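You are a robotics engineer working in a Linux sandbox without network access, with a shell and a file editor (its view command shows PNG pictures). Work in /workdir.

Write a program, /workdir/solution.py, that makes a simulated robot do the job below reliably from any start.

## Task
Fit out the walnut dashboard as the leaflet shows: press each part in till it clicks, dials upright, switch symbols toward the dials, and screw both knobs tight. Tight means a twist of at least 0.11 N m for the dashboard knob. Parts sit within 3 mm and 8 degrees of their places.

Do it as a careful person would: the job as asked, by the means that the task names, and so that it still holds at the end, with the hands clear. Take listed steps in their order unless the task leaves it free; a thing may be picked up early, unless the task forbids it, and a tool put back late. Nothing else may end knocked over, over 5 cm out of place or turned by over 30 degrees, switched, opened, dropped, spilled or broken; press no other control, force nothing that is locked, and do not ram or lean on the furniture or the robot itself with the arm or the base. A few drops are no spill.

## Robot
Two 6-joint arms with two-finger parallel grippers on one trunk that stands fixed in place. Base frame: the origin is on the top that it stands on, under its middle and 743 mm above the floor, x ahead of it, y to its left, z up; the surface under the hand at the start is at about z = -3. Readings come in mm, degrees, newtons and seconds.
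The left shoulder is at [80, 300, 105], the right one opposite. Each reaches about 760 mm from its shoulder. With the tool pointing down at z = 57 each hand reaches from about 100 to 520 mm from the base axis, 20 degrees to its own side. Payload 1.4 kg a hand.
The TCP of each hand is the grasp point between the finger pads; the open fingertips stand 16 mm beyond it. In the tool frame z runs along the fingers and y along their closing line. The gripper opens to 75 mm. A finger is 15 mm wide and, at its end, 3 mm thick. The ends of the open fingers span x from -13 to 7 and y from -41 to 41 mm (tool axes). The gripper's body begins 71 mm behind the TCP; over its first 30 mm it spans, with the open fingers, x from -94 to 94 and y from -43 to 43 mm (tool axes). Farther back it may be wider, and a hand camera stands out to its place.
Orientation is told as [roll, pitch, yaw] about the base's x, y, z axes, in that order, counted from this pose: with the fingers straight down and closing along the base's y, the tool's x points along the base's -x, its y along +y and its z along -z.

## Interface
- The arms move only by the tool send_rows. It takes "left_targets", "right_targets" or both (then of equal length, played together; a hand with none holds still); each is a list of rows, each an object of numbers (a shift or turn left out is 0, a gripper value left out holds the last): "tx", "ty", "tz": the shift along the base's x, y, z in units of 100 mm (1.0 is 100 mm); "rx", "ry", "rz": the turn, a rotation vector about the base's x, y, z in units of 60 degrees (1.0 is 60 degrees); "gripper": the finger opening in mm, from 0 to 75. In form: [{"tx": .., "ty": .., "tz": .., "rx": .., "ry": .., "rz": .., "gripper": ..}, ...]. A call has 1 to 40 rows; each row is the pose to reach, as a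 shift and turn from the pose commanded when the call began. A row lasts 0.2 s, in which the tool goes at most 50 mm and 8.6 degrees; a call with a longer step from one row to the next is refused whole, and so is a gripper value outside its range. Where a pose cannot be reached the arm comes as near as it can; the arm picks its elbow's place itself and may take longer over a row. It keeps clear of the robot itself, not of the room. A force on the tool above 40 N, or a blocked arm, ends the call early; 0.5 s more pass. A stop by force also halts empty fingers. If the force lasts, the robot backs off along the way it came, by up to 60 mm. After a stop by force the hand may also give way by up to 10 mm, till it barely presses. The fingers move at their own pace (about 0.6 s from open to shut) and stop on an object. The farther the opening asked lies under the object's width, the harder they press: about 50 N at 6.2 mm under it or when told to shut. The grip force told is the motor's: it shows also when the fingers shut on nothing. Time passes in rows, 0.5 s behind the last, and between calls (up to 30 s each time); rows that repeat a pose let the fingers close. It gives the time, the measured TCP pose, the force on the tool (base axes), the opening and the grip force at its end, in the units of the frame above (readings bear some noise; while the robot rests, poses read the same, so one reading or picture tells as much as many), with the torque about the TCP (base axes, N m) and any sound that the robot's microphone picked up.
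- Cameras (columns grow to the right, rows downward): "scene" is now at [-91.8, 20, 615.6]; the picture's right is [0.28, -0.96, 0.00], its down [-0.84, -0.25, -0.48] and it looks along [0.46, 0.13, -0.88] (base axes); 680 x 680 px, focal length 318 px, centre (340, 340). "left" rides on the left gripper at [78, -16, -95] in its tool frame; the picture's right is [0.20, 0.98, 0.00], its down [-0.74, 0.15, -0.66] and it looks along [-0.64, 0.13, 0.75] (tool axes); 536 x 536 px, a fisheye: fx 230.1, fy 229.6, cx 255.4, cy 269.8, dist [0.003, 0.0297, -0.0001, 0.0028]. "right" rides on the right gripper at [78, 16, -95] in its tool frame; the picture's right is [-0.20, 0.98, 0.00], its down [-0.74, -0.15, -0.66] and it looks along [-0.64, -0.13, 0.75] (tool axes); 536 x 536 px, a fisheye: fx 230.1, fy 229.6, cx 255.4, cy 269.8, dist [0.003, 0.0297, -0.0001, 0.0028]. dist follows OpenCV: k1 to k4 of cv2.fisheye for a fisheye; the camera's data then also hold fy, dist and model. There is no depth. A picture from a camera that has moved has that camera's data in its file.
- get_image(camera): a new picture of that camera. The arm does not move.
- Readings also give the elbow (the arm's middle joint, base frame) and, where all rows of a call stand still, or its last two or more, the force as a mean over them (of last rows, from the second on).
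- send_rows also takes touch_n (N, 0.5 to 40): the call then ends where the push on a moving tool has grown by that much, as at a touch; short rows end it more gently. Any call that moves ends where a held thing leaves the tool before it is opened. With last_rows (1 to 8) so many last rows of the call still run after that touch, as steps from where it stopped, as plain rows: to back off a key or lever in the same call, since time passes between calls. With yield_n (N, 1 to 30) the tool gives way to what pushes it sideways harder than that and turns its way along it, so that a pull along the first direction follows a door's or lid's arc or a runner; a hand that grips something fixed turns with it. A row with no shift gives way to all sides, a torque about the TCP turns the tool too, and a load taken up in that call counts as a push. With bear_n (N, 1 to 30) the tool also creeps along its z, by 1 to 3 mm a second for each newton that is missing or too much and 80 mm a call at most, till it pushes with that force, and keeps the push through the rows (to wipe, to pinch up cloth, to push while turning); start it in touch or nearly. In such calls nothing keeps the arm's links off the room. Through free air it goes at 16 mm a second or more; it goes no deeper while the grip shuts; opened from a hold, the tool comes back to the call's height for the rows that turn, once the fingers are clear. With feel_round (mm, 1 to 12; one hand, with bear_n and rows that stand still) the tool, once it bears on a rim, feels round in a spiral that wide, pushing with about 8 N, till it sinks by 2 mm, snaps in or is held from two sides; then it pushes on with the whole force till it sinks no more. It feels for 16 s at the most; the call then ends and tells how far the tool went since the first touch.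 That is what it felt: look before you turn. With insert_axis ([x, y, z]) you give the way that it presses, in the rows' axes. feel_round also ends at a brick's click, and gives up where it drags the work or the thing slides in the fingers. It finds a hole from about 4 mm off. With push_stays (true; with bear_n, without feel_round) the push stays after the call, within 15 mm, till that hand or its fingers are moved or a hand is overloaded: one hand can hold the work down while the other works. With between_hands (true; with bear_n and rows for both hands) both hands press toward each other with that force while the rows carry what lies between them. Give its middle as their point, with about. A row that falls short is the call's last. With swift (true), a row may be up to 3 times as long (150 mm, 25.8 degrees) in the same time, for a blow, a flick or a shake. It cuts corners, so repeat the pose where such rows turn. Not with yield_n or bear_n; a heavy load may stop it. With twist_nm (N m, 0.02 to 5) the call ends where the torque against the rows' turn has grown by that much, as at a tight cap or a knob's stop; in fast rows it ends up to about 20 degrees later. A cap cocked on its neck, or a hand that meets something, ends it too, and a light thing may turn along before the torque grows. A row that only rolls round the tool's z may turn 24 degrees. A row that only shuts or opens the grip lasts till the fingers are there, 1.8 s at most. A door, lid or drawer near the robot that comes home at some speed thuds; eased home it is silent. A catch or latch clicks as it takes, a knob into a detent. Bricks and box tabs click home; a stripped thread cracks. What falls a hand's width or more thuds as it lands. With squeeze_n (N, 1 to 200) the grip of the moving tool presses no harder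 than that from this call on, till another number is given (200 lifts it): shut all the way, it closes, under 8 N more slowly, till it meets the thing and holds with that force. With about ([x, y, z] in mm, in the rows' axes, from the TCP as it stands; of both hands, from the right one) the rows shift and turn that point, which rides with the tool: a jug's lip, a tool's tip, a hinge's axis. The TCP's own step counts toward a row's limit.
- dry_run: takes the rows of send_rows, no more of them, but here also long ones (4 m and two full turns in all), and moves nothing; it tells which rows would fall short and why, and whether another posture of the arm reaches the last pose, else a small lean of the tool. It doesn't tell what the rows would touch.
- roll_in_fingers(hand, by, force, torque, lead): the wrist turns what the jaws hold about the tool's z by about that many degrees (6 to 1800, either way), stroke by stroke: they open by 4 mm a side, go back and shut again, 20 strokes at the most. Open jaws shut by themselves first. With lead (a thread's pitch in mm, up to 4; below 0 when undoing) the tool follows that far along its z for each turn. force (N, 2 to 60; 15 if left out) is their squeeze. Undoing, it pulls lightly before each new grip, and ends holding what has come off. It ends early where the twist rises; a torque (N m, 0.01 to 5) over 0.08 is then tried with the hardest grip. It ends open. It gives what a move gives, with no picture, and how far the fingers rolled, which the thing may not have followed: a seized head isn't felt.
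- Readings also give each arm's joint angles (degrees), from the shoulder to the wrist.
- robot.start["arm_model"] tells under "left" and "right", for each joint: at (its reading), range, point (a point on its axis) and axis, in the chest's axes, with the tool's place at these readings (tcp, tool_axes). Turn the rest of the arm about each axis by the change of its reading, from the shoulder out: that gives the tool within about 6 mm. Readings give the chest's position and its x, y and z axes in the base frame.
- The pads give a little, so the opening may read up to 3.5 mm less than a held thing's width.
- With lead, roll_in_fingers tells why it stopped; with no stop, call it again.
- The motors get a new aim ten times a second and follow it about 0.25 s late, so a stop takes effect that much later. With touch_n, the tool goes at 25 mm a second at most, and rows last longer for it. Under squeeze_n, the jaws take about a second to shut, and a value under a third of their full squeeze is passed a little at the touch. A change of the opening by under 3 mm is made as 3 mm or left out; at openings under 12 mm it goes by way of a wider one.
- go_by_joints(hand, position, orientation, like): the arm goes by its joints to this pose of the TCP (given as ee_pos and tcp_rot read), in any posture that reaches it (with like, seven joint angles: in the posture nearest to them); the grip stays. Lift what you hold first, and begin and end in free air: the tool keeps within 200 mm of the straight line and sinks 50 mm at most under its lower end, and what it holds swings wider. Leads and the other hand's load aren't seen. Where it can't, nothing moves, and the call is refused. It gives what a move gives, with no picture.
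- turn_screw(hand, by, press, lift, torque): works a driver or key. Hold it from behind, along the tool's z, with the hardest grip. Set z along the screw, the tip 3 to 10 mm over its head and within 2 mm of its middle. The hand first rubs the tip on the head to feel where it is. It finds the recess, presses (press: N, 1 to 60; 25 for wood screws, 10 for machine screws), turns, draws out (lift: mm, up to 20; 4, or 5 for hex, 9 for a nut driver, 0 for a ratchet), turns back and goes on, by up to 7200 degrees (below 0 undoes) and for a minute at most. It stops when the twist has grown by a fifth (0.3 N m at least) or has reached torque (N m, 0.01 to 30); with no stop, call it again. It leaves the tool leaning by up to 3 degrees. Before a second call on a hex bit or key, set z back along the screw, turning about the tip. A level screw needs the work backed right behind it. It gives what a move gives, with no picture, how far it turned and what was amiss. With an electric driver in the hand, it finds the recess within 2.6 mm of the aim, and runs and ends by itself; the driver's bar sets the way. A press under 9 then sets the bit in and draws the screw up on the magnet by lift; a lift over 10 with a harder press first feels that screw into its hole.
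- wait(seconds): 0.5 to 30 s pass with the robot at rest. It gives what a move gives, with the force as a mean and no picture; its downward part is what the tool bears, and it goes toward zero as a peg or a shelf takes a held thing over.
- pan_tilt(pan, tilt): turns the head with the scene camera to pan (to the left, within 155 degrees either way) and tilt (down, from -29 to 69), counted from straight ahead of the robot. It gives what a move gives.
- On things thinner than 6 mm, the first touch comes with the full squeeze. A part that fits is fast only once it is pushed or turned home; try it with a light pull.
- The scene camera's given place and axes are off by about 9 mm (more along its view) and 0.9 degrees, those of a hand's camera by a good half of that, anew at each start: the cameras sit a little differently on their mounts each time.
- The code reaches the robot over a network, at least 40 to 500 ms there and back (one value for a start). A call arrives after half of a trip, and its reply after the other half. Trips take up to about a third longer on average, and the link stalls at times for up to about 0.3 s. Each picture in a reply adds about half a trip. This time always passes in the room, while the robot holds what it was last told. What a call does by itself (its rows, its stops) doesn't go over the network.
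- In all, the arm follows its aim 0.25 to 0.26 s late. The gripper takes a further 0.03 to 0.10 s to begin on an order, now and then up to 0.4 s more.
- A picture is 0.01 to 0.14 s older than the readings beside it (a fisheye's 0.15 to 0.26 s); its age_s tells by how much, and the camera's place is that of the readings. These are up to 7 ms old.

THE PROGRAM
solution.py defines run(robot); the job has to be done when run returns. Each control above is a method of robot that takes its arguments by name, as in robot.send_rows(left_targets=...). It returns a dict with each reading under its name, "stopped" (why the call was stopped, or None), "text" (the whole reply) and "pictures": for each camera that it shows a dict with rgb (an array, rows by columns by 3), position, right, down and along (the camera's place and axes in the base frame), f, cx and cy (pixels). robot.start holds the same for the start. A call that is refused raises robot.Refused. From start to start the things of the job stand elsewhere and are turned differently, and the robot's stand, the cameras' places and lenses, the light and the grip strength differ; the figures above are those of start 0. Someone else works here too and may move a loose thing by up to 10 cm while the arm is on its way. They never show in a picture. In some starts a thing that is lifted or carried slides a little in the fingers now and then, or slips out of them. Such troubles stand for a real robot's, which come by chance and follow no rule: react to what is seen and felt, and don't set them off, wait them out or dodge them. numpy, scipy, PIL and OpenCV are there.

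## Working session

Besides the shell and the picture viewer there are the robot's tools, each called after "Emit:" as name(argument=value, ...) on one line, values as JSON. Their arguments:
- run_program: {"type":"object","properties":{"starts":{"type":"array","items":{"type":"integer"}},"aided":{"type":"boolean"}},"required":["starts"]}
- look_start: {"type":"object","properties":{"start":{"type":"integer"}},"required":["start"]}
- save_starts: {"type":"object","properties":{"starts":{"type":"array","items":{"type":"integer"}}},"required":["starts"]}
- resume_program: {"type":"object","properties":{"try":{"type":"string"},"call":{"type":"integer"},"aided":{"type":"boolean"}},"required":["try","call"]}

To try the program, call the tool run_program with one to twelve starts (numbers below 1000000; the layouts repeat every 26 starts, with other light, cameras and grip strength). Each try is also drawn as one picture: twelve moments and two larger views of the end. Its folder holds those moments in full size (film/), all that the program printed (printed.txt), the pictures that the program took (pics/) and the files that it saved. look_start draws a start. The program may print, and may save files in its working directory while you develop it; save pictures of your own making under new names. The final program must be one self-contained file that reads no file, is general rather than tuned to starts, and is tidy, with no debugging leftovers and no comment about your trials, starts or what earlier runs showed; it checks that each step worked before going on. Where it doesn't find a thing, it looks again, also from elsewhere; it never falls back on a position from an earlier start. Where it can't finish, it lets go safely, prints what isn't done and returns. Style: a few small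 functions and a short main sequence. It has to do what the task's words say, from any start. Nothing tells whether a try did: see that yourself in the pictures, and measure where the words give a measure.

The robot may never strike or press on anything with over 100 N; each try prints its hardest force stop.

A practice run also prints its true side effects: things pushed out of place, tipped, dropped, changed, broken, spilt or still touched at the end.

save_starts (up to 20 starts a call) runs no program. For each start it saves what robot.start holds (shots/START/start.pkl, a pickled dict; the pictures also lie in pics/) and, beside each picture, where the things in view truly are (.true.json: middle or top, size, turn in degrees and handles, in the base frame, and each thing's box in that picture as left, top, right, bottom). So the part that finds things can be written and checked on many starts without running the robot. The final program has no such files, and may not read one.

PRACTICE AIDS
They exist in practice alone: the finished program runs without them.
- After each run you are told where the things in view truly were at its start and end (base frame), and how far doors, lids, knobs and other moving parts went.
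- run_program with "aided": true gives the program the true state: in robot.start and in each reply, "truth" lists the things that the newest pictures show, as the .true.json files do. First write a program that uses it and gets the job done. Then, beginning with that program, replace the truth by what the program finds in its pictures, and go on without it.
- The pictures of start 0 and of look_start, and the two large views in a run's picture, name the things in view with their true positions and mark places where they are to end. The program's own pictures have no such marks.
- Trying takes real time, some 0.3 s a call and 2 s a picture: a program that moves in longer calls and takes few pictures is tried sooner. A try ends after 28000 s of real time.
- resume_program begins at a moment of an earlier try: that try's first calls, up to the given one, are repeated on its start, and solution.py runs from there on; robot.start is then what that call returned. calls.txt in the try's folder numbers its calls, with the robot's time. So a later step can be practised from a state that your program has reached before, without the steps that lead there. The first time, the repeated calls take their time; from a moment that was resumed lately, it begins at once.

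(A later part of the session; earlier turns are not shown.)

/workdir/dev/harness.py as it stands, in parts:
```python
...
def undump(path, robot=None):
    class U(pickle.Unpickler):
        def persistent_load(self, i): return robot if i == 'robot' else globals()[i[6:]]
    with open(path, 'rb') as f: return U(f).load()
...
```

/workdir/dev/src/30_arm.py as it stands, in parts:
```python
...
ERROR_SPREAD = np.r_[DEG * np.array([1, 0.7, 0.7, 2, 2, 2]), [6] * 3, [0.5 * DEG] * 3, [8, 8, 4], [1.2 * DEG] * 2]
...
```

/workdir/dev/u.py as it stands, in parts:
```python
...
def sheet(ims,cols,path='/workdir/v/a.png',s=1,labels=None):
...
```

```bash
cd /workdir/dev; cat src/60_cell.py
```

```text
# ---------------------------------------------------------------- the workplace

class Cell:
    """The two arms and what is known of the things around them."""

    def __init__(self, robot):
        self.robot = robot
        self.arms = [Arm(robot, "left"), Arm(robot, "right")]
        self.random = np.random.default_rng(0)
        self.panel = shift(320, 0, PANEL_HEIGHT - 4) @ turn(Z, -90 * DEG)  # where the search for it begins
        self.leaflet = None
        self.sightings = {arm: [] for arm in self.arms}
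        self.fingertips = {}
        self.parts = []

    @property
    def table(self):
        return self.panel[2, 3] - PANEL_HEIGHT

    def bench(self, step):
        """A grid over the table round the dashboard."""
        return carry(self.panel @ shift(z=-PANEL_HEIGHT), plane(*(np.arange(-half, half + 1, step) for half in BENCH_HALF)))

    def screens(self):
        """The big things, which hide what is behind them; wide bounds till they are found."""
        if self.leaflet is None:
            return [Box(shift(320, 0, 40), (140, 480, 55)), Box(shift(700, 0, 140), (190, 480, 140))]
        sheet = self.leaflet @ turn(X, -LEAFLET_LEAN) @ shift(0, 4, LEAFLET_LENGTH / 2)
        return [Box(self.panel @ shift(z=-PANEL_HEIGHT / 2), (*PANEL_HALF, PANEL_HEIGHT / 2 - 0.5)),
                Box(self.panel @ shift(z=6 - PANEL_HEIGHT), (PANEL_HALF[0] + 12, PANEL_HALF[1] + 3, 6)),
                Box(sheet, (LEAFLET_HALF, 4, LEAFLET_LENGTH / 2))]

    def fixtures(self):
        """What stands on the table for good: the dashboard, the leaflet, the shoulders and the head's post."""
        boxes = self.screens() + [arm.boxes()[0] for arm in self.arms]
        boxes += [Box(shift(z=self.table + 20), (60, 60, 20), 60), Box(turn(Y, -12 * DEG) @ shift(z=300), (40, 40, 300), 30)]
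        if self.leaflet is not None:
            boxes += [Box(self.leaflet @ shift(0, 92, 6), (LEAFLET_HALF + 4, 100, 6)),
                      Box(self.leaflet @ shift(0, 130, 50), (LEAFLET_HALF, 65, 50))]
            boxes += [Box(self.panel @ shift(*stud, 8), (9, 9, 8), 9) for stud in STUDS]
        return boxes

    def placed(self):
        return [part for part in self.parts if part.pose is not None]

    def obstacles(self, arm, without=None):
        """All that the arm has to keep clear of, but the table."""
        boxes = self.fixtures() + [part.box() for part in self.placed() if part is not without and part is not arm.held]
        boxes += [Box(shift(*each.true_base()[:2, 3], self.table), (45, 112, 3)) for each in self.arms]
        return boxes + [box for other in self.arms if other is not arm for box in other.boxes(other.rest)[1:]]

    def gap(self, arm, q, boxes, width=None, strict=False):
        """The arm's least distance from anything. strict: less a margin, which is smallest at the fingertips."""
        centres, radii = arm.balls(q, width)
        radii = radii + strict * np.clip(radii / 3, 1.5, 4)
        above = (centres[..., 2] - radii).min(-1) - self.table - (0 if self.parts else 45)
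        return np.minimum(np.minimum(clearance(centres, radii, boxes), above), arm.self_gap(q))

    def route(self, arm, goal, width):
        """Joint stations of a short clear way to the goal, or None."""
        boxes = self.obstacles(arm)
        ends = np.array([arm.q, goal])
        end_gaps, end_places = self.gap(arm, ends, boxes, width), arm.balls(ends, width)[0]

        def clear(a, b):
            q = np.linspace(a, b, int(abs(b - a).max() / (2 * DEG)) + 3)
            away = norm(arm.balls(q, width)[0][:, None] - end_places, axis=-1).max(-1)
            return (self.gap(arm, q, boxes, width) > np.minimum(20, (end_gaps - 2 + away / 10).min(1))).all()

        if clear(*ends):
            return [goal]
        for spread in np.repeat(np.linspace(0.05, 0.9, 15), 12):
            lift = spread * np.array([0, -0.6, -0.3, 0.3, 0, 0])
            vias = ends + lift + self.random.normal(0, spread * np.array([0.2, 0.4, 0.4, 0.5, 0.5, 0.5]), (2, 6))
            vias = np.clip(vias, np.maximum(LOW + 4 * DEG, [-9, -9, ELBOW_BEND + 14 * DEG, -9, -9, -9]), HIGH - 4 * DEG)
            if clear(ends[0], vias[0]) and clear(vias[1], goal) and clear(*vias):
                return [*vias, goal]
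        return None

    def travel(self, arm, goal, gripper=None):
        """Take the arm to joint angles by a clear way, the other arm out of it."""
        for other in self.arms:
            if other is not arm and goal is not arm.rest and abs(other.q - other.rest).max() > 5 * DEG:
                self.travel(other, other.rest)
        stations = np.isfinite(goal).all() and self.route(arm, goal, max(arm.width, gripper or 0))
        if not stations:
            raise Setback("no clear way")
        arm.sweep(stations, gripper)

    def snap(self, arm):
        picture = self.robot.get_image(camera=arm.name)["pictures"][arm.name]
        arm.follow(camera_pose(picture) @ inv(arm.mount))
        links = [box for each in self.arms for box in each.boxes()[:2 if each is arm else None]]
        return View(arm, picture["rgb"], links + (self.screens() if self.leaflet is not None else []))

    def viewpoints(self, arm, target, distances, count=6000):
        """Clear postures that show the target, with the camera's offset from it in each."""
        q = self.random.uniform(LOW, HIGH, (count, 6))
        q[:, 0] = np.arctan2(*(target - arm.base[:3, 3])[1::-1]) + self.random.uniform(-0.6, 0.6, count)
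        q[:, 1:4] = self.random.uniform(110 * DEG, 215 * DEG, (count, 1)) / 3
        cameras = chain(arm.base, q)[-1] @ arm.true_mount()
        sight = self.random.uniform([-0.4, -0.65, 1], [0.4, -0.25, 1], (count, 3))
        sight *= (self.random.uniform(*distances, count) / norm(sight, axis=1))[:, None]
        offsets = -np.einsum("nij,nj->ni", cameras[:, :3, :3], sight)
        cameras[:, :3, 3] = target + offsets
        q = arm.joints(cameras @ inv(arm.true_mount()), 4 * DEG)
        keep = np.isfinite(q[:, 0]) & (offsets[:, 2] > 0.4 * norm(offsets, axis=1))
        for box in self.screens() if self.leaflet is not None else []:
            keep &= ~box.blocks(target + [0, 0, 2], target + offsets)
        keep[keep] = self.gap(arm, q[keep], self.obstacles(arm), OPEN) > 20
        return q[keep], offsets[keep]

    def look_from(self, arm, postures, costs):
        """A picture from the cheapest of the postures that can be got to."""
        for i in np.argsort(costs)[:3]:
            try:
                self.travel(arm, postures[i], OPEN)
            except Setback:
                continue
            return self.snap(arm)
        return None

    def look_at(self, target, distances, earlier):
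        """A picture of a place from above, unlike the earlier views, by the arm that gets the better one."""
        options = []
        for arm in self.arms:
            q, offsets = self.viewpoints(arm, target, distances)
            if len(q):
                far = norm(offsets, axis=1)
                costs = far / distances[0] - 3 * offsets[:, 2] / far + 0.15 * abs(q - arm.q).max(1)
                costs += sum(2 * np.exp(-norm(target + offsets - view.camera[:3, 3], axis=1) / 70) for view in earlier)
                options.append((arm, q, costs + norm(target - arm.base[:3, 3]) / 500))
        return self.look_from(*min(options, key=lambda option: option[2].min())) if options else None


# ---------------------------------------------------------------- calibration

def sight_labels(cell, view, known):
    """Record the name plates in a view. known: the panel's place is good to some millimetres."""
    points = find_labels(view, cell.panel, (260, 120) if known else (520, 220))
    misses = norm(points[:, None] - LABELS, axis=-1)
    names = np.where(misses.min(1) < 8, misses.argmin(1), -1) if known else name_labels(points)
    points, names = points[names >= 0], names[names >= 0]
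    if len(names) >= 3:
        pixels = view.project(carry(cell.panel, points))
        cell.sightings[view.arm].append((view.q + view.arm.sag(view.q), LABELS[names], pixels))
    return len(names) >= 3


def adjust(cell):
    """Fit the panel's pose and both arms' errors to all plates and fingertips seen so far."""
    def misfit(values):
        cell.panel = shift(*values[:3]) @ turn(Z, values[3] * DEG)
        misses = [0.5 * values[4:], [(values[2] - PANEL_HEIGHT + 4) / 10]]
        for arm, errors in zip(cell.arms, values[4:].reshape(2, -1)):
            arm.errors = errors * ERROR_SPREAD
            if cell.sightings[arm]:
                q, plates, pixels = zip(*cell.sightings[arm])
                panels = inv(chain(arm.true_base(), q + arm.errors[:6])[-1] @ arm.true_mount()) @ cell.panel
                misses.append(arm.lens.project(np.vstack(list(map(carry, panels, plates)))) - np.vstack(pixels))
            if arm in cell.fingertips:
                tips, pixels = cell.fingertips[arm]
                misses.append((arm.lens.project(carry(inv(arm.true_mount()), tips)) - pixels) * FINGERTIP_WEIGHT)
        return np.concatenate([np.ravel(miss) for miss in misses])

    start = np.r_[cell.panel[:3, 3], np.arctan2(*cell.panel[1::-1, 0]) / DEG,
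                  np.ravel([arm.errors / ERROR_SPREAD for arm in cell.arms])]
    return misfit(optimize.least_squares(misfit, start, loss="soft_l1", max_nfev=60).x)


def calibrate(cell, arm, count=14):
    """Look at the panel from unlike postures and learn the arm's errors from it."""
    views = []
    while len(cell.sightings[arm]) < count:
        if len(views) > 3 * count:
            raise Setback("the dashboard was not found")
        done = len(cell.sightings[arm])
        nearest = np.clip(carry(inv(cell.panel), arm.base[:3, 3])[0], -70, 70)
        target = carry(cell.panel, [nearest + cell.random.uniform(-60, 60), -25, 0])
        q, offsets = cell.viewpoints(arm, target, (200, 260) if done < 2 else (130, 270))
        steep = offsets[:, 2] / norm(offsets, axis=1)
        novelty = np.min([norm((q - view.q) * [2, 2, 2, 1.5, 1.5, 0.7], axis=1) for view in views] or [0 * steep], 0)
        view = cell.look_from(arm, q, 0.15 * abs(q - arm.q).max(1) - novelty - (30 if done < 2 else 2) * steep)
        views.append(view or cell.snap(arm))
        if view and sight_labels(cell, view, done >= 4):
            adjust(cell)
    for _ in range(2):
        cell.fingertips[arm] = find_fingertips(arm, views)
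        adjust(cell)
    return views


def survey(cell):
    """Pictures from high up that together show every reachable spot of the table twice."""
    spots = cell.bench(30).reshape(-1, 3) + [0, 0, 10]
    solid = cell.screens() + [arm.boxes()[0] for arm in cell.arms]
    reach = np.min([norm((spots - arm.base[:3, 3])[:, :2], axis=1) for arm in cell.arms], 0)
    spots = spots[(reach < 660) & (np.min([box.distance(spots) for box in solid], 0) > 20)]
    need, views = np.full(len(spots), 2), []
    for arm in cell.arms[::-1]:
        q = cell.random.uniform(LOW + 4 * DEG, HIGH - 4 * DEG, (60000, 6))
        cameras = arm.links(q)[-1] @ arm.true_mount()
        keep = ((abs(cameras[:, 2, 3] - 360) < 70) & (cameras[:, 2, :3] @ [0, -0.34, 0.94] < -0.87)
                & (q[:, 2] > ELBOW_BEND + 15 * DEG) & (abs(q[:, 0]) < 95 * DEG) & (q[:, 1] > -45 * DEG))
        keep[keep] = cell.gap(arm, q[keep], cell.obstacles(arm), OPEN) > 40
        q, cameras = q[keep][:500], cameras[keep][:500]
        field, covers = open_field(arm, OPEN), []
        for camera in cameras:
            eye = camera[:3, 3]
            seen = sample(field, arm.lens.project(carry(inv(camera), spots)), cv2.INTER_NEAREST) > 0
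            seen &= (norm(spots - eye, axis=1) < 480) & ~np.any([box.blocks(eye, spots) for box in solid], 0)
            covers.append(seen)
        covers, own = np.array(covers), spots[:, 1] * arm.side > -60
        for _ in range(12):
            gain = covers @ (own * np.maximum(need, 0) ** 2)
            view = gain.max() > 24 and cell.look_from(arm, q, -gain / (6 + abs(q - arm.q).max(1)))
            if view:
                views.append(view)
                need = need - covers[norm(q - view.q, axis=1).argmin()]
                covers[norm(cameras[:, :3, 3] - view.camera[:3, 3], axis=1) < 100] = False
        greys = [sample(view.rgb, view.project(spots[view.shows(spots)])) for view in views if view.arm is arm]
        arm.grey = np.median(np.vstack(greys), 0).astype(np.float32)
    return views
```

```bash
cd /workdir/dev; cat src/70_planning.py src/80_skills.py; cat harness.py m1.py build.sh
```

```text
# ---------------------------------------------------------------- choosing grasps

PINCH = np.array([2.0, 0.0, 11.5])  # where on the pads a part is held
GRIP_HEIGHT = {DIAL: 4.5, VENT: 4.5, LAMP: 5.5, SWITCH: 3.5, LIGHTER: 7.0, KNOB: 16.0}
STANDOFF, PLAY = 35.0, 16.0  # how far off the hand stops first; how much wider than the part it opens
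HOVER = 5.0  # a part's height over its hole or stud before it goes in
STUD_HEIGHT = 16.0


class Grasps:
    """The ways to hold a shape: tool poses in its frame, widths, and whether it can be fitted from them."""

    def __init__(self, shape):
        spin, pitch = DEG * grid(range(0, 360, 90 if shape.oblong else 15), range(-180, 180, 4)).T
        pinch = DOWN @ shift(*-PINCH * [shape is not KNOB, 1, 1])
        by_head = shift(z=GRIP_HEIGHT[shape]) @ turn(Z, spin) @ turn(Y, pitch) @ pinch
        by_stem = shift(z=shape.bottom + 6 - GRIP_HEIGHT[shape]) @ by_head
        by_ends = shift(*shape.middle) @ turn(Z, pitch) @ turn(X, spin) @ pinch
        low, endwise = abs(pitch) > 120 * DEG, abs(np.sin(spin)) > 0.999
        longer = 2 * (shape.oblong or 0) * abs(np.cos(spin))
        self.poses = np.concatenate([by_head[~low], by_stem[low], by_ends[endwise]])
        self.widths = np.r_[2 * shape.half[0] + longer[~low], 2 * shape.r[2] + longer[low], [2 * shape.half[2]] * endwise.sum()]
        self.fitting = np.zeros(len(self.poses), bool)
        self.fitting[:(~low).sum()] = abs(pitch[~low]) < FIT_LEAN[shape] * DEG


FIT_LEAN = {DIAL: 41, VENT: 41, LAMP: 70, SWITCH: 70, LIGHTER: 70, KNOB: 1}


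def backed_off(tools):
    """Where the hand stands before it closes in on a part, and after it has let go."""
    way = np.array([0, 0, 0.5]) - 0.5 * tools[..., :3, 2]
    return shift(*np.moveaxis(STANDOFF * way, -1, 0)) @ tools


def seats(cell, part):
    """The poses in which the part is home."""
    yaws = np.zeros(1) if part.shape in (DIAL, SWITCH) else np.arange(0, 360, 15) * DEG
    return cell.panel @ shift(*part.place) @ turn(Z, yaws)


def grasp_costs(cell, arm, part, poses, grasps, usable=True):
    """How awkward it is for the arm to hold the part at each pose in each way; infinite where it can't."""
    tools = poses[:, None] @ grasps.poses
    costs = np.full(tools.shape[:2], np.inf)
    i, j = np.nonzero(usable & (tools[..., 2, 2] < -0.3) & (abs(tools[..., 2, 1]) < 0.3))
    q, q_off = arm.joints(tools[i, j]), arm.joints(backed_off(tools[i, j]))
    boxes = cell.obstacles(arm, part)
    for width in np.unique(grasps.widths.round()):
        k = np.flatnonzero(np.isfinite(q[:, 0] + q_off[:, 0]) & (grasps.widths[j].round() == width))
        gap = cell.gap(arm, q[k], boxes, min(width + PLAY, OPEN), strict=True)
        k, gap = k[gap > 0], gap[gap > 0]
        gap = np.minimum(gap, cell.gap(arm, q_off[k], boxes, min(width + PLAY, OPEN), strict=True))
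        limit = np.minimum(q[k] - LOW, HIGH - q[k]).min(1) / DEG
        tool = tools[i[k], j[k]]
        costs[i[k], j[k]] = np.where(gap > 0, 1 + tool[:, 2, 2] + 3 * abs(tool[:, 2, 1]) + np.exp(-gap / 3) + 2 / limit
                                     + 0.1 * abs(q[k, 5]) + 0.1 * abs(q[k, 2] - 100 * DEG), np.inf)
    return costs


def free_spots(cell, part, count):
    """Random resting poses of the part on bare table."""
    spots = cell.bench(15)[5:-5, 5:-5].reshape(-1, 3)
    room = np.min([box.distance(spots) for box in cell.obstacles(cell.arms[0], part)], 0)
    reach = np.min([norm((spots - arm.base[:3, 3])[:, :2], axis=1) for arm in cell.arms], 0)
    spots = spots[(room > part.shape.half[1] + 14) & (reach > 170) & (reach < 500)]
    shared = np.max([norm((spots - arm.base[:3, 3])[:, :2], axis=1) for arm in cell.arms], 0) < 560
    spots = cell.random.choice(spots, count, p=(1 + 5 * shared) / (1 + 5 * shared).sum())
    rests = [rest for rest in part.shape.rests if rest[2, 2] > -0.5 and (rest[2, 2] > 0.9 or part.pose[2, 2] < 0.9)]
    return shift(*spots.T) @ turn(Z, cell.random.uniform(-np.pi, np.pi, count)) @ cell.random.choice(rests, count)


def plan(cell, part):
    """The part's next move, straight home or by way of the table: arm, grasp, width, goal, whether that is home."""
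    grasps, homes = Grasps(part.shape), seats(cell, part)
    entry = STUD_HEIGHT if part.shape is KNOB else -part.shape.bottom
    take = np.array([grasp_costs(cell, arm, part, part.pose[None], grasps)[0] for arm in cell.arms])
    over = shift(z=entry + 3 * HOVER) @ homes[:, None] @ grasps.poses
    fit = np.array([grasp_costs(cell, arm, part, shift(z=entry - 12) @ homes, grasps,
                                grasps.fitting & np.isfinite(arm.joints(over)[..., 0])) for arm in cell.arms])
    goals, onward = homes, fit
    if (take + fit.min(1)).min() > 4:
        spots = free_spots(cell, part, 150)
        put = np.array([grasp_costs(cell, arm, part, spots, grasps) for arm in cell.arms])
        goals = np.concatenate([homes, spots])
        for _ in range(3):
            remaining = (put + onward.min(1, keepdims=True)).min((0, 2))
            onward = np.concatenate([fit, put + 1.5 + remaining[:, None]], 1)
    total = take[:, None] + onward
    arm, goal, grasp = np.unravel_index(total.argmin(), total.shape)
    if not np.isfinite(total.min()):
        raise Setback("no way to take it" if not np.isfinite(take.min()) else "no way to fit it")
    plan.cost = total.min()
    return cell.arms[arm], grasps.poses[grasp], grasps.widths[grasp], goals[goal], goal < len(homes)


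# ---------------------------------------------------------------- taking and putting down

SQUEEZE = 35.0
IN_HAND = np.array([1, 0.5, 1, 0.005, 0.005, 0.005])  # the spread of a held part's pose, in the tool's axes


def inspect(cell, part):
    """Look at the part from close by and set its exact pose."""
    views, others = [], [other.box() for other in cell.placed() if other is not part]
    place = np.r_[part.centre()[:2], cell.table]
    for _ in range(3):
        view = cell.look_at(part.centre(), (130, 220), views)
        if view is None:
            continue
        views.append(view)
        score, pose = locate(views, part, place, part.shape.rests, 15, others)
        trace("inspect", part, score, pose, views=views)
        if score > 0.45:
            part.pose, clear = pose, 1
            if part.shape in (DIAL, SWITCH) and pose[2, 2] > 0.9:
                part.pose, clear = facing(views, part)
                trace("facing", part, clear, part.pose)
            if clear > 0.5:
                return
    part.pose = None
    raise Setback("it is not where it was seen")


def check_hold(cell, arm):
    """Look at the held part and set its pose in the hand."""
    part, view = arm.held, cell.snap(arm)
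    pose, share = refine([view], part.shape, view.tool @ arm.hold, IN_HAND, view.tool)
    trace("hold", part, share, pose, views=[view], change=inv(view.tool) @ pose @ inv(arm.hold))
    arm.hold = inv(view.tool) @ pose
    return view


def pick(cell, arm, part, grasp, width):
    shape = part.shape
    cell.travel(arm, arm.joints(backed_off(part.pose @ grasp)), min(width + PLAY, OPEN))
    arm.settle(backed_off(part.pose @ grasp), PINCH, (2, 5))
    view = cell.snap(arm)
    pose, share = refine([view], shape, part.pose, RESTING * [1, 1, 0, 0, 0, part.pose[2, 2] < 0.9], reaches=(8, 6, 4, 3, 2, 2))
    trace("before", part, share, pose, views=[view], change=pose @ inv(part.pose))
    if share < 0.4:
        raise Setback("it has moved")
    part.pose = pose
    arm.line(shift(z=3) @ pose @ grasp @ inv(arm.tool()) @ arm.aimed())
    miss = arm.settle(pose @ grasp, PINCH, (0.8, 1))
    arm.grip(0, squeeze_n=SQUEEZE)
    trace("grip", part, miss, arm.width, width)
    if abs(arm.width + 1 - width) > 3:
        arm.grip(min(width + PLAY, OPEN))
        arm.line(backed_off(pose @ grasp))
        raise Setback("the fingers missed it")
    slid = carry(inv(arm.tool()) @ pose @ grasp, PINCH) - PINCH
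    arm.held, arm.hold = part, shift(slid[0], 0, slid[2]) @ inv(grasp)
    arm.line(backed_off(pose @ grasp))
    check_hold(cell, arm)
    radius = norm(shape.half[:2]) if shape.oblong else shape.half[0] + 2
    ends = [(0, 0, shape.bottom + radius / 2), (0, 0, shape.top - radius / 2)]
    arm.load = np.c_[carry(arm.hold, ends), [radius] * 2]


def let_go(arm):
    arm.held.pose = arm.tool() @ arm.hold
    arm.held, arm.load = None, np.zeros((0, 4))
    arm.grip(arm.width + PLAY)
    arm.line(backed_off(arm.aimed()))


def put_down(cell, arm, goal):
    cell.travel(arm, arm.joints(backed_off(goal @ inv(arm.hold)), 0))
    check_hold(cell, arm)
    tool = goal @ inv(arm.hold)
    arm.line(shift(z=6) @ tool)
    arm.settle(shift(z=4) @ tool, PINCH, (4, 2))
    arm.glide(z=-6, step=3)
    trace("put", arm.held, (arm.tool() - tool)[:3, 3], arm.force)
    let_go(arm)


def panel_in_view(cell, view):
    """The panel's pose as the name plates in one view tell it."""
    points = find_labels(view, cell.panel, (260, 120))
    gaps = norm(points[:, None] - LABELS, axis=-1)
    plates, pixels = LABELS[gaps.argmin(1)][gaps.min(1) < 5], view.project(carry(cell.panel, points[gaps.min(1) < 5]))
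    spread = np.array([1, 1, 1, 0.2 * DEG, 0.2 * DEG, 0.2 * DEG])
    frame = shift(*view.tool[:3, 3])

    def pose(values):
        return frame @ nudge(values * spread) @ inv(frame) @ cell.panel

    fit = optimize.least_squares(lambda v: np.r_[np.ravel(view.project(carry(pose(v), plates)) - pixels) / 0.5, v],
                                 np.zeros(6), loss="soft_l1")
    trace("panel", len(plates), fit.x)
    return pose(fit.x)


# ---- dev harness
import pickle, time, sys, types, os


class Spy:
    def __init__(self, robot):
        self._r = robot; self.start = robot.start; self.Refused = robot.Refused; self.n = 0; self.log = []; self.truth = robot.start.get('truth'); self.pics = 0; SPY[:] = [self]

    def __getattr__(self, name):
        f = getattr(self._r, name)
        def g(**k):
            self.n += 1
            r = f(**k)
            if r.get('truth'): self.truth = r['truth']
            self.pics += name == 'get_image'
            self.log.append((self.n, name, k, {a: b for a, b in r.items() if a != 'pictures'}))
            return r
        return g


class _P(pickle.Pickler):
    def persistent_id(self, o):
        if isinstance(o, Spy): return 'robot'
        if isinstance(o, Shape): return 'class:' + o.name.upper()
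        if isinstance(o, type) and globals().get(o.__name__) is o and o.__module__ == Spy.__module__: return 'class:' + o.__name__


def dump(o, path):
    with open(path, 'wb') as f: _P(f).dump(o)


def undump(path, robot=None):
    class U(pickle.Unpickler):
        def persistent_load(self, i): return robot if i == 'robot' else globals()[i[6:]]
    with open(path, 'rb') as f: return U(f).load()
np.set_printoptions(suppress=True, precision=2, linewidth=200)

TRACE = []; SPY = []


def trace(tag, *a, views=None, change=None):
    out = []; part = None
    for x in a:
        if isinstance(x, Part): part = x; out.append(x.name)
        elif np.shape(x) == (4, 4):
            c = carry(x, part.shape.middle); pose = x
            out.append(f'{c.round(1)} tilt {np.degrees(np.arccos(np.clip(x[2, 2], -1, 1))):.0f}')
        elif isinstance(x, (float, np.floating)): out.append(f'{x:.2f}')
        else: out.append(str(x))
    if change is not None:
        p = PINCH if tag == 'hold' else c
        out.append(f'moved {(carry(change, p) - p).round(1)} {(rotvec(change, np.eye(4)) / DEG).round(1)}')
    n = SPY[0].n if SPY else 0
    if views: TRACE.append((n, tag, part.shape, part.colour, pose, list(views)))
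    with open('trace.txt', 'a') as f: print(n, tag, *out, file=f)
def run(robot):
    robot = Spy(robot); cell = Cell(robot); V = {}
    t0 = time.process_time()
    try:
        for arm in cell.arms:
            arm.resync()
            arm.line(shift(z=135 - arm.tool()[2, 3]) @ arm.tool())
        for arm in cell.arms:
            cell.travel(arm, arm.rest)
        for arm in cell.arms:
            V[arm.name] = calibrate(cell, arm)
            r = adjust(cell)
            print(arm.name, len(V[arm.name]), np.median(abs(r)), robot.n, time.process_time() - t0)
        cell.leaflet = cell.panel @ shift(0, 203, -PANEL_HEIGHT)
        V['survey'] = survey(cell)
        print(len(V['survey']), robot.n, time.process_time() - t0, cell.panel[:3, 3])
        for arm in cell.arms:
            cell.travel(arm, arm.rest)
    finally:
        dump((cell, V, robot.log, robot.start), 'state.pkl')
#!/bin/bash
# build.sh main.py : dev build
cd /workdir/dev; cat src/*.py harness.py "$@" > ../solution.py; python -m py_compile ../solution.py && wc -l ../solution.py
```

```bash
cd /workdir/dev; cat lib.py data.py fake.py t6.py t7.py show.py u.py; cat m4.py; ls ../runs/011_start3/pics | head -60; cat ../runs/011_start3/printed.txt
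```

```text
import glob
for _f in sorted(glob.glob('/workdir/dev/src/*.py'))+['/workdir/dev/harness.py']:
    exec(compile(open(_f).read(),_f,'exec'))
from u import *
import json
from lib import *
def load(name,robot=None):
    cell,V,log,start=undump(f'/workdir/runs/{name}/state.pkl',robot)
    for a in cell.arms: a.held=None
    if name.startswith('007'):
        adjust(cell)
        for a in cell.arms:
            cell.sightings[a]=[]
            for v in V[a.name]: v.place(); sight_labels(cell,v,True)
        adjust(cell); cell.leaflet = cell.panel @ shift(0, 203, -PANEL_HEIGHT)
        for v in V['survey']: v.screens=v.screens[:-3]+cell.screens()
    for k in V:
        for v in V[k]: v.place()
    spots=cell.bench(30).reshape(-1,3)
    for arm in cell.arms: arm.grey=np.median(np.vstack([sample(v.rgb,v.project(spots[v.shows(spots)])) for v in V['survey'] if v.arm is arm]),0).astype(np.float32)
    T={}
    for l in log:
        for t in l[3].get('truth') or []: T[(t['name'],*t['centre'])]=t
    return cell,V,list(T.values())
NAMES={'oil':(DIAL,'yellow'),'water':(DIAL,'blue'),'fuel':(DIAL,'green'),'amps':(DIAL,'red'),'air':(VENT,'black'),'lights':(SWITCH,'white'),'wipers':(SWITCH,'blue'),'hazard':(SWITCH,'red'),'fan':(SWITCH,'green'),'fog':(SWITCH,'yellow'),'green':(LAMP,'green'),'red':(LAMP,'red'),'blue':(LAMP,'blue'),'cigar':(LIGHTER,'chrome'),'drilled':(BLOCK,'wooden')}
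def kind(t): return (KNOB,'black') if 'knob' in t['name'] else NAMES.get(t['name'].split()[0])
def draw(v,shape,pose,size=240,h=None,g=.75):
    c=v.project(carry(pose,shape.middle)); h=h or int(1.25*norm(shape.half)*235/norm(v.camera[:3,3]-carry(pose,shape.middle)))+4
    m=cv2.resize(cv2.getRectSubPix(v.rgb,(2*h,2*h),tuple(map(float,c))),(size,size),interpolation=cv2.INTER_CUBIC); m=(255*(m/255)**g).astype(np.uint8)
    e=shape.aspect(carry(inv(pose),v.camera[:3,3]))[0]; P=carry(pose,shape.edges[e])
    for p,ok in zip(v.project(P),v.shows(P)): cv2.circle(m,(((p-c)*size/2/h+size/2-.5)*8).astype(int).tolist(),7,(255,0,255) if ok else (0,255,255),-1,cv2.LINE_AA,3)
    return m
# kinematic stand-in for offline smoke tests
from lib import *
class Fake:
    class Refused(Exception): pass
    def __init__(s,n):
        s.start=pickle.load(open(f'/workdir/shots/{n}/start.pkl','rb')); s.r={k:v for k,v in s.start.items() if k!='pictures'}; s.r['stopped']=None; s.r['text']=''; s.rows=0
        s.P={}
        for h in('left','right'):
            r,p,y=DEG*np.array(s.r[h+'_tcp_rot']); s.P[h]=shift(*s.r[h+'_ee_pos'])@turn(Z,y)@turn(Y,p)@turn(X,r)@DOWN
        s.P0=dict(s.P)
    def go_by_joints(s,**k): return dict(s.r)
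    def wait(s,**k): return dict(s.r)
    def get_image(s,camera):
        p=dict(s.start['pictures'][camera]); C=s.P[camera]@inv(s.P0[camera])@camera_pose(p)
        p.update(position=C[:3,3],right=C[:3,0],down=C[:3,1],along=C[:3,2]); return {'pictures':{camera:p}}
    def send_rows(s,**k):
        for h in('left','right'):
            if h+'_targets' in k:
                P0=s.P[h]; last=P0
                for r in k[h+'_targets']:
                    P=nudge(np.r_[0,0,0,np.array([r['rx'],r['ry'],r['rz']])*60*DEG])@P0; P[:3,3]=P0[:3,3]+100*np.array([r['tx'],r['ty'],r['tz']])
                    assert norm((P-last)[:3,3])<50 and norm(rotvec(P,last))<8.6*DEG,(P,last); last=P; s.rows+=1
                    if 'gripper' in r: s.r[h+'_width']=r['gripper']
                s.P[h]=last; s.r[h+'_ee_pos']=last[:3,3].tolist(); s.r[h+'_tcp_rot']=Rotation.from_matrix((last@DOWN)[:3,:3]).as_euler('xyz',True).tolist()
        return dict(s.r)
from data import *
o=[];lab=[]
for n in sys.argv[1:]:
    cell,V,T=load(n); t0=time.time()
    parts=[Part(*j) for j in JOBS]+[Part(BLOCK,'wooden')]
    cell.parts=parts; F=spot_parts(cell,V['survey'],cell.bench(4),slice(1)); F+=spot_parts(cell,V['survey'],cell.bench(4),slice(None)) if len(cell.placed())<18 else []; dump((cell,V),f'S_{n}.pkl'); out=[]; E=[]
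    T=[t for t in T if kind(t)]
    off=np.median([min((p.centre()-t['centre'] for t in T),key=norm) for p in parts if p.pose is not None],0)
    for p in parts:
        C=[np.array(t['centre'])+off for t in T if kind(t)==(p.shape,p.colour)]
        if p.pose is None: out.append(p.name+' MISSING'); continue
        C=C or [p.centre()]
        err=lambda P:min(norm(carry(P,p.shape.middle)-c) for c in C)
        sc=[f[0] for f in F if f[1] is p.pose][0]; bad=max([f[0] for f in F if f[2]==p.name and err(f[1])>25] or [0]); riv=max([f[0] for f in F if f[2]!=p.name and norm(f[1][:2,3]-p.centre()[:2])<30] or [0])
        E.append(err(p.pose))
        if sc<.5 or max(bad,riv)>sc-.12 or E[-1]>10:
            out.append(f'{p.name} {sc:.2f}/{bad:.2f}/{riv:.2f} e{E[-1]:.0f}')
            v=min(V['survey'],key=lambda v:norm(v.camera[:3,3]-p.centre())-1000*v.shows(p.centre())); o.append(draw(v,p.shape,p.pose,180)); lab.append(n[9:]+p.name)
    print(n,len(F),f'{time.time()-t0:.0f}s',off,np.median(E).round(1),'; '.join(out))
if o: sheet(o[:60],10,labels=lab)
from data import *
SH={s.name:s for s in (DIAL,VENT,LAMP,SWITCH,LIGHTER,KNOB,BLOCK)}
for n in sys.argv[1:]:
    cell,V=undump(f'S_{n}.pkl')
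    for p in cell.parts: p.shape=SH[p.shape.name]
    for p in cell.parts[:17]:
        t0=time.time(); out=[]
        for k in range(5):
            try: arm,G,w,goal,home=plan(cell,p)
            except Setback as e: out.append(str(e)); break
            f=lambda T:int(np.degrees(np.arctan2(-T[2,0],-T[2,2])))
            out.append(f'{arm.name[0]} w{w:.0f} {f(p.pose@G)}>{f(goal@G)} c{plan.cost:.1f}'); p.pose=goal
            if home: break
        print(n[4:],p.name,f'{time.time()-t0:.1f}s',' | '.join(out))
from data import *
cell,TR,log=undump(f'../runs/{sys.argv[1]}/state.pkl')[:3]
lo,hi=map(int,sys.argv[2:4]) if len(sys.argv)>3 else (0,1e9)
tags=sys.argv[4].split(',') if len(sys.argv)>4 else None
S=[t for t in TR if lo<=t[0]<=hi and (not tags or t[1] in tags or t[2].name in tags)]
sheet([draw(t[5][-1],t[2],t[4],200 if len(S)>18 else 300) for t in S],9 if len(S)>18 else 6,labels=[f'{t[0]} {t[1]}' for t in S])
import cv2, numpy as np
np.set_printoptions(suppress=True,precision=2,linewidth=200)
def sheet(ims,cols,path='/workdir/v/a.png',s=1,labels=None):
    out=[]
    for i,m in enumerate(ims):
        m=np.ascontiguousarray(m)
        if m.dtype!=np.uint8: m=np.clip(m,0,255).astype(np.uint8)
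        if m.ndim==2: m=cv2.cvtColor(m,cv2.COLOR_GRAY2RGB)
        m=cv2.resize(m,None,fx=s,fy=s,interpolation=cv2.INTER_AREA if s<1 else cv2.INTER_CUBIC)
        cv2.putText(m,str(labels[i] if labels is not None else i),(3,14),0,.5,(255,255,0),1); out.append(m)
    H=max(m.shape[0] for m in out);W=max(m.shape[1] for m in out)
    out=[np.pad(m,((0,H-m.shape[0]),(0,W-m.shape[1]),(0,0))) for m in out]
    while len(out)%cols: out.append(out[0]*0)
    cv2.imwrite(path,np.vstack([np.hstack(out[i:i+cols]) for i in range(0,len(out),cols)])[...,::-1])
def plot(x,y,c=None,w=320,h=200,yl=None,t=''):
    im=np.full((h,w,3),255,np.uint8); x=np.asarray(x,float);y=np.asarray(y,float)
    x0,x1=x.min(),x.max()+1e-9; y0,y1=yl or (y.min(),y.max()+1e-9)
    f=lambda a,b:(int(10+(a-x0)/(x1-x0)*(w-20)),int(h-15-(b-y0)/(y1-y0)*(h-30)))
    cv2.line(im,f(x0,0),f(x1,0),(200,200,200)); cv2.rectangle(im,(0,0),(w-1,h-1),(0,0,0))
    for i in range(len(x)): cv2.circle(im,f(x[i],y[i]),2,(255,0,0) if c is not None and c[i]>0 else (0,0,255),-1)
    cv2.putText(im,f'{t} x {x0:.1f}..{x1:.1f} y {y0:.1f}..{y1:.1f}',(3,h-3),0,.4,(0,0,0)); return im
def run(robot):
    robot = Spy(robot)
    cell, V = undump('/workdir/dev/S_007_start5.pkl', robot)
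    for p in cell.parts: p.shape = globals()[p.shape.name.upper()]
    cell.robot = robot
    for a in cell.arms: a.robot = robot
    P = {p.name: p for p in cell.parts}
    FIT_LEAN[SWITCH] = 25
    def st(tag, arm, seat):
        seat = shift(*(seat - cell.panel)[:3, 3]) @ cell.panel; M = inv(seat) @ arm.tool() @ arm.hold; A = inv(seat) @ arm.aimed() @ arm.hold; b = [0, 0, part.shape.bottom]
        extra = [l for l in arm.reply['text'].splitlines() if not l.startswith(('left', 'right', 'chest', 'head', 't:'))]
        trace(tag, carry(M, b), 'aim', carry(A, b), 'F', arm.force, 'w', arm.width, *extra)
    def truth(part):
        cell.snap(arm); c = carry(W, part.centre() if arm.held is None else carry(arm.tool() @ arm.hold, part.shape.middle))
        t = min(robot.truth, key=lambda t: norm(t['centre'] - c)); trace('truth', (carry(inv(W @ cell.panel), t['centre']) - [*part.place, 0]).round(1), t['yaw'], t['tilt'])
    W = shift(320.9, -60.5, 70) @ turn(Z, -93.62 * DEG) @ inv(cell.panel)
    try:
      for name in ('white switch', 'blue dial', 'chrome lighter', 'red lamp'):
        part = P[name]
        try:
            for k in range(5):
                inspect(cell, part)
                arm, grasp, width, goal, home = plan(cell, part)
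                f = lambda T: int(np.degrees(np.arctan2(-T[2, 0], -T[2, 2])))
                trace('plan', arm.name, f(part.pose @ grasp), f(goal @ grasp), home)
                pick(cell, arm, part, grasp, width)
                if home: break
                put_down(cell, arm, goal); truth(part)
            lift = shift(z=HOVER - part.shape.bottom); tip = lambda: carry(arm.hold, [0, 0, part.shape.bottom])
            cell.travel(arm, arm.joints(shift(z=10) @ lift @ goal @ inv(arm.hold), 0))
            for off in [(1, 0), (0, -1), (-2, 0), (0, 2), (3, 0), (0, -3), (-4, 0), 'feel', (0, 0)]:
                feel = off == 'feel'
                if feel: off = (3, 2)
                arm.settle(shift(*off, 3) @ lift @ goal @ inv(arm.hold), tip(), (1.5, 3))
                view = check_hold(cell, arm)
                seat = panel_in_view(cell, view) @ inv(cell.panel) @ goal
                arm.settle(shift(*off) @ lift @ seat @ inv(arm.hold), tip(), (0.4, 2.5)); st(f'OVER {off}', arm, seat); truth(part)
                A = arm.aimed()
                if feel:
                    arm.glide(z=-7, step=3)
                    arm.send([arm.aim], bear_n=8, feel_round=6, insert_axis=[0, 0, -1]); st('felt', arm, seat); truth(part)
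                    break
                arm.glide(z=-19, step=3); st('down', arm, seat); truth(part)
                arm.line(A)
            arm.aim = arm.read_pose; let_go(arm); arm.resync(); truth(part); part.pose = seat
            continue
            arm.line(shift(z=-2) @ arm.tool()); st('relax', arm, seat)
            let_go(arm); truth(part)
            T = shift(*carry(seat, [0, 0, part.shape.top + 8])) @ turn(Z, np.arctan2(*(seat - arm.base)[1::-1, 3])) @ turn(Y, -15 * DEG) @ DOWN @ shift(-3, 0, -16)
            cell.travel(arm, arm.joints(shift(z=30) @ T), 0); arm.line(shift(z=12) @ T); arm.settle(shift(z=12) @ T, within=1.5)
            for k in range(14):
                arm.glide(z=-7, step=4)
                extra = [l for l in arm.reply['text'].splitlines() if not l.startswith(('left', 'right', 'chest', 'head', 't:'))]
                trace('press', carry(inv(seat) @ arm.tool(), [3, 0, 16]), (arm.tool() - arm.aimed())[2, 3], arm.force, *extra)
                if extra or arm.force[2] > 28: break
            arm.line(shift(z=30) @ T); truth(part); part.pose = seat
            trace('end', part, seat, views=[cell.snap(arm)])
        except Setback as e:
            trace('setback', e)
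            if arm.held: raise
    finally:
        dump((cell, TRACE, robot.log), 'state.pkl')
000_left.json
000_left.png
000_right.json
000_right.png
000_scene.json
000_scene.png
010_left.json
010_left.png
013_left.json
013_left.png
016_left.json
016_left.png
018_left.json
018_left.png
021_left.json
021_left.png
024_left.json
024_left.png
026_left.json
026_left.png
029_left.json
029_left.png
032_left.json
032_left.png
034_left.json
034_left.png
037_left.json
037_left.png
039_left.json
039_left.png
042_left.json
042_left.png
047_left.json
047_left.png
052_left.json
052_left.png
056_left.json
056_left.png
061_left.json
061_left.png
065_left.json
065_left.png
070_left.json
070_left.png
074_left.json
074_left.png
077_left.json
077_left.png
078_left.json
078_left.png
080_left.json
080_left.png
083_left.json
083_left.png
085_left.json
085_left.png
086_left.json
086_left.png
087_left.json
087_left.png
Traceback (most recent call last):
  File "solution.py", line 1242, in run
    V[arm.name] = calibrate(cell, arm)
                  ~~~~~~~~~^^^^^^^^^^^
  File "solution.py", line 932, in calibrate
    raise Setback("the dashboard was not found")
<run_path>.Setback: the dashboard was not found
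```

```bash
cd /workdir/dev; nohup python t6.py 011_start1 011_start2 011_start4 011_start6 011_start7 011_start8 011_start9 011_start12 011_start13 > t6_011.txt 2>&1 &
echo started
```

```text
started
```

```bash
cd /workdir/dev; cat > t8.py <<'E'
from data import *
cell,V,log,start=undump('../runs/011_start3/state.pkl')
print(cell.panel[:3,3],[len(s[1]) for s in cell.sightings[cell.arms[0]]], cell.arms[0].errors/ERROR_SPREAD)
F=sorted(glob.glob('../runs/011_start3/pics/*_left.png'))
sheet([cv2.imread(f)[...,::-1] for f in F],7,s=.5,labels=[f[-12:-9] for f in F])
for l in log:
    extra=[x for x in l[3].get('text','').splitlines() if not x.startswith(('left', 'right', 'chest', 'head', 't:'))]
    if l[1]!='get_image' and (extra or l[3].get('stopped')): print(l[0],l[1],l[3].get('stopped'),extra, l[3]['left_ee_pos'], l[3]['left_joint angles'] if 'left_joint angles' in l[3] else '')
E
python t8.py
```

```text
[297.18 205.28  66.6 ] [8, 13, 12, 14, 6, 7, 13, 7, 12, 6, 11] [ 0.   -0.44 -0.74  0.25 -0.29 -1.82  0.15 -0.18 -0.27 -0.36  0.32 -0.13  0.    0.    0.22 -0.11 -0.5 ]
```

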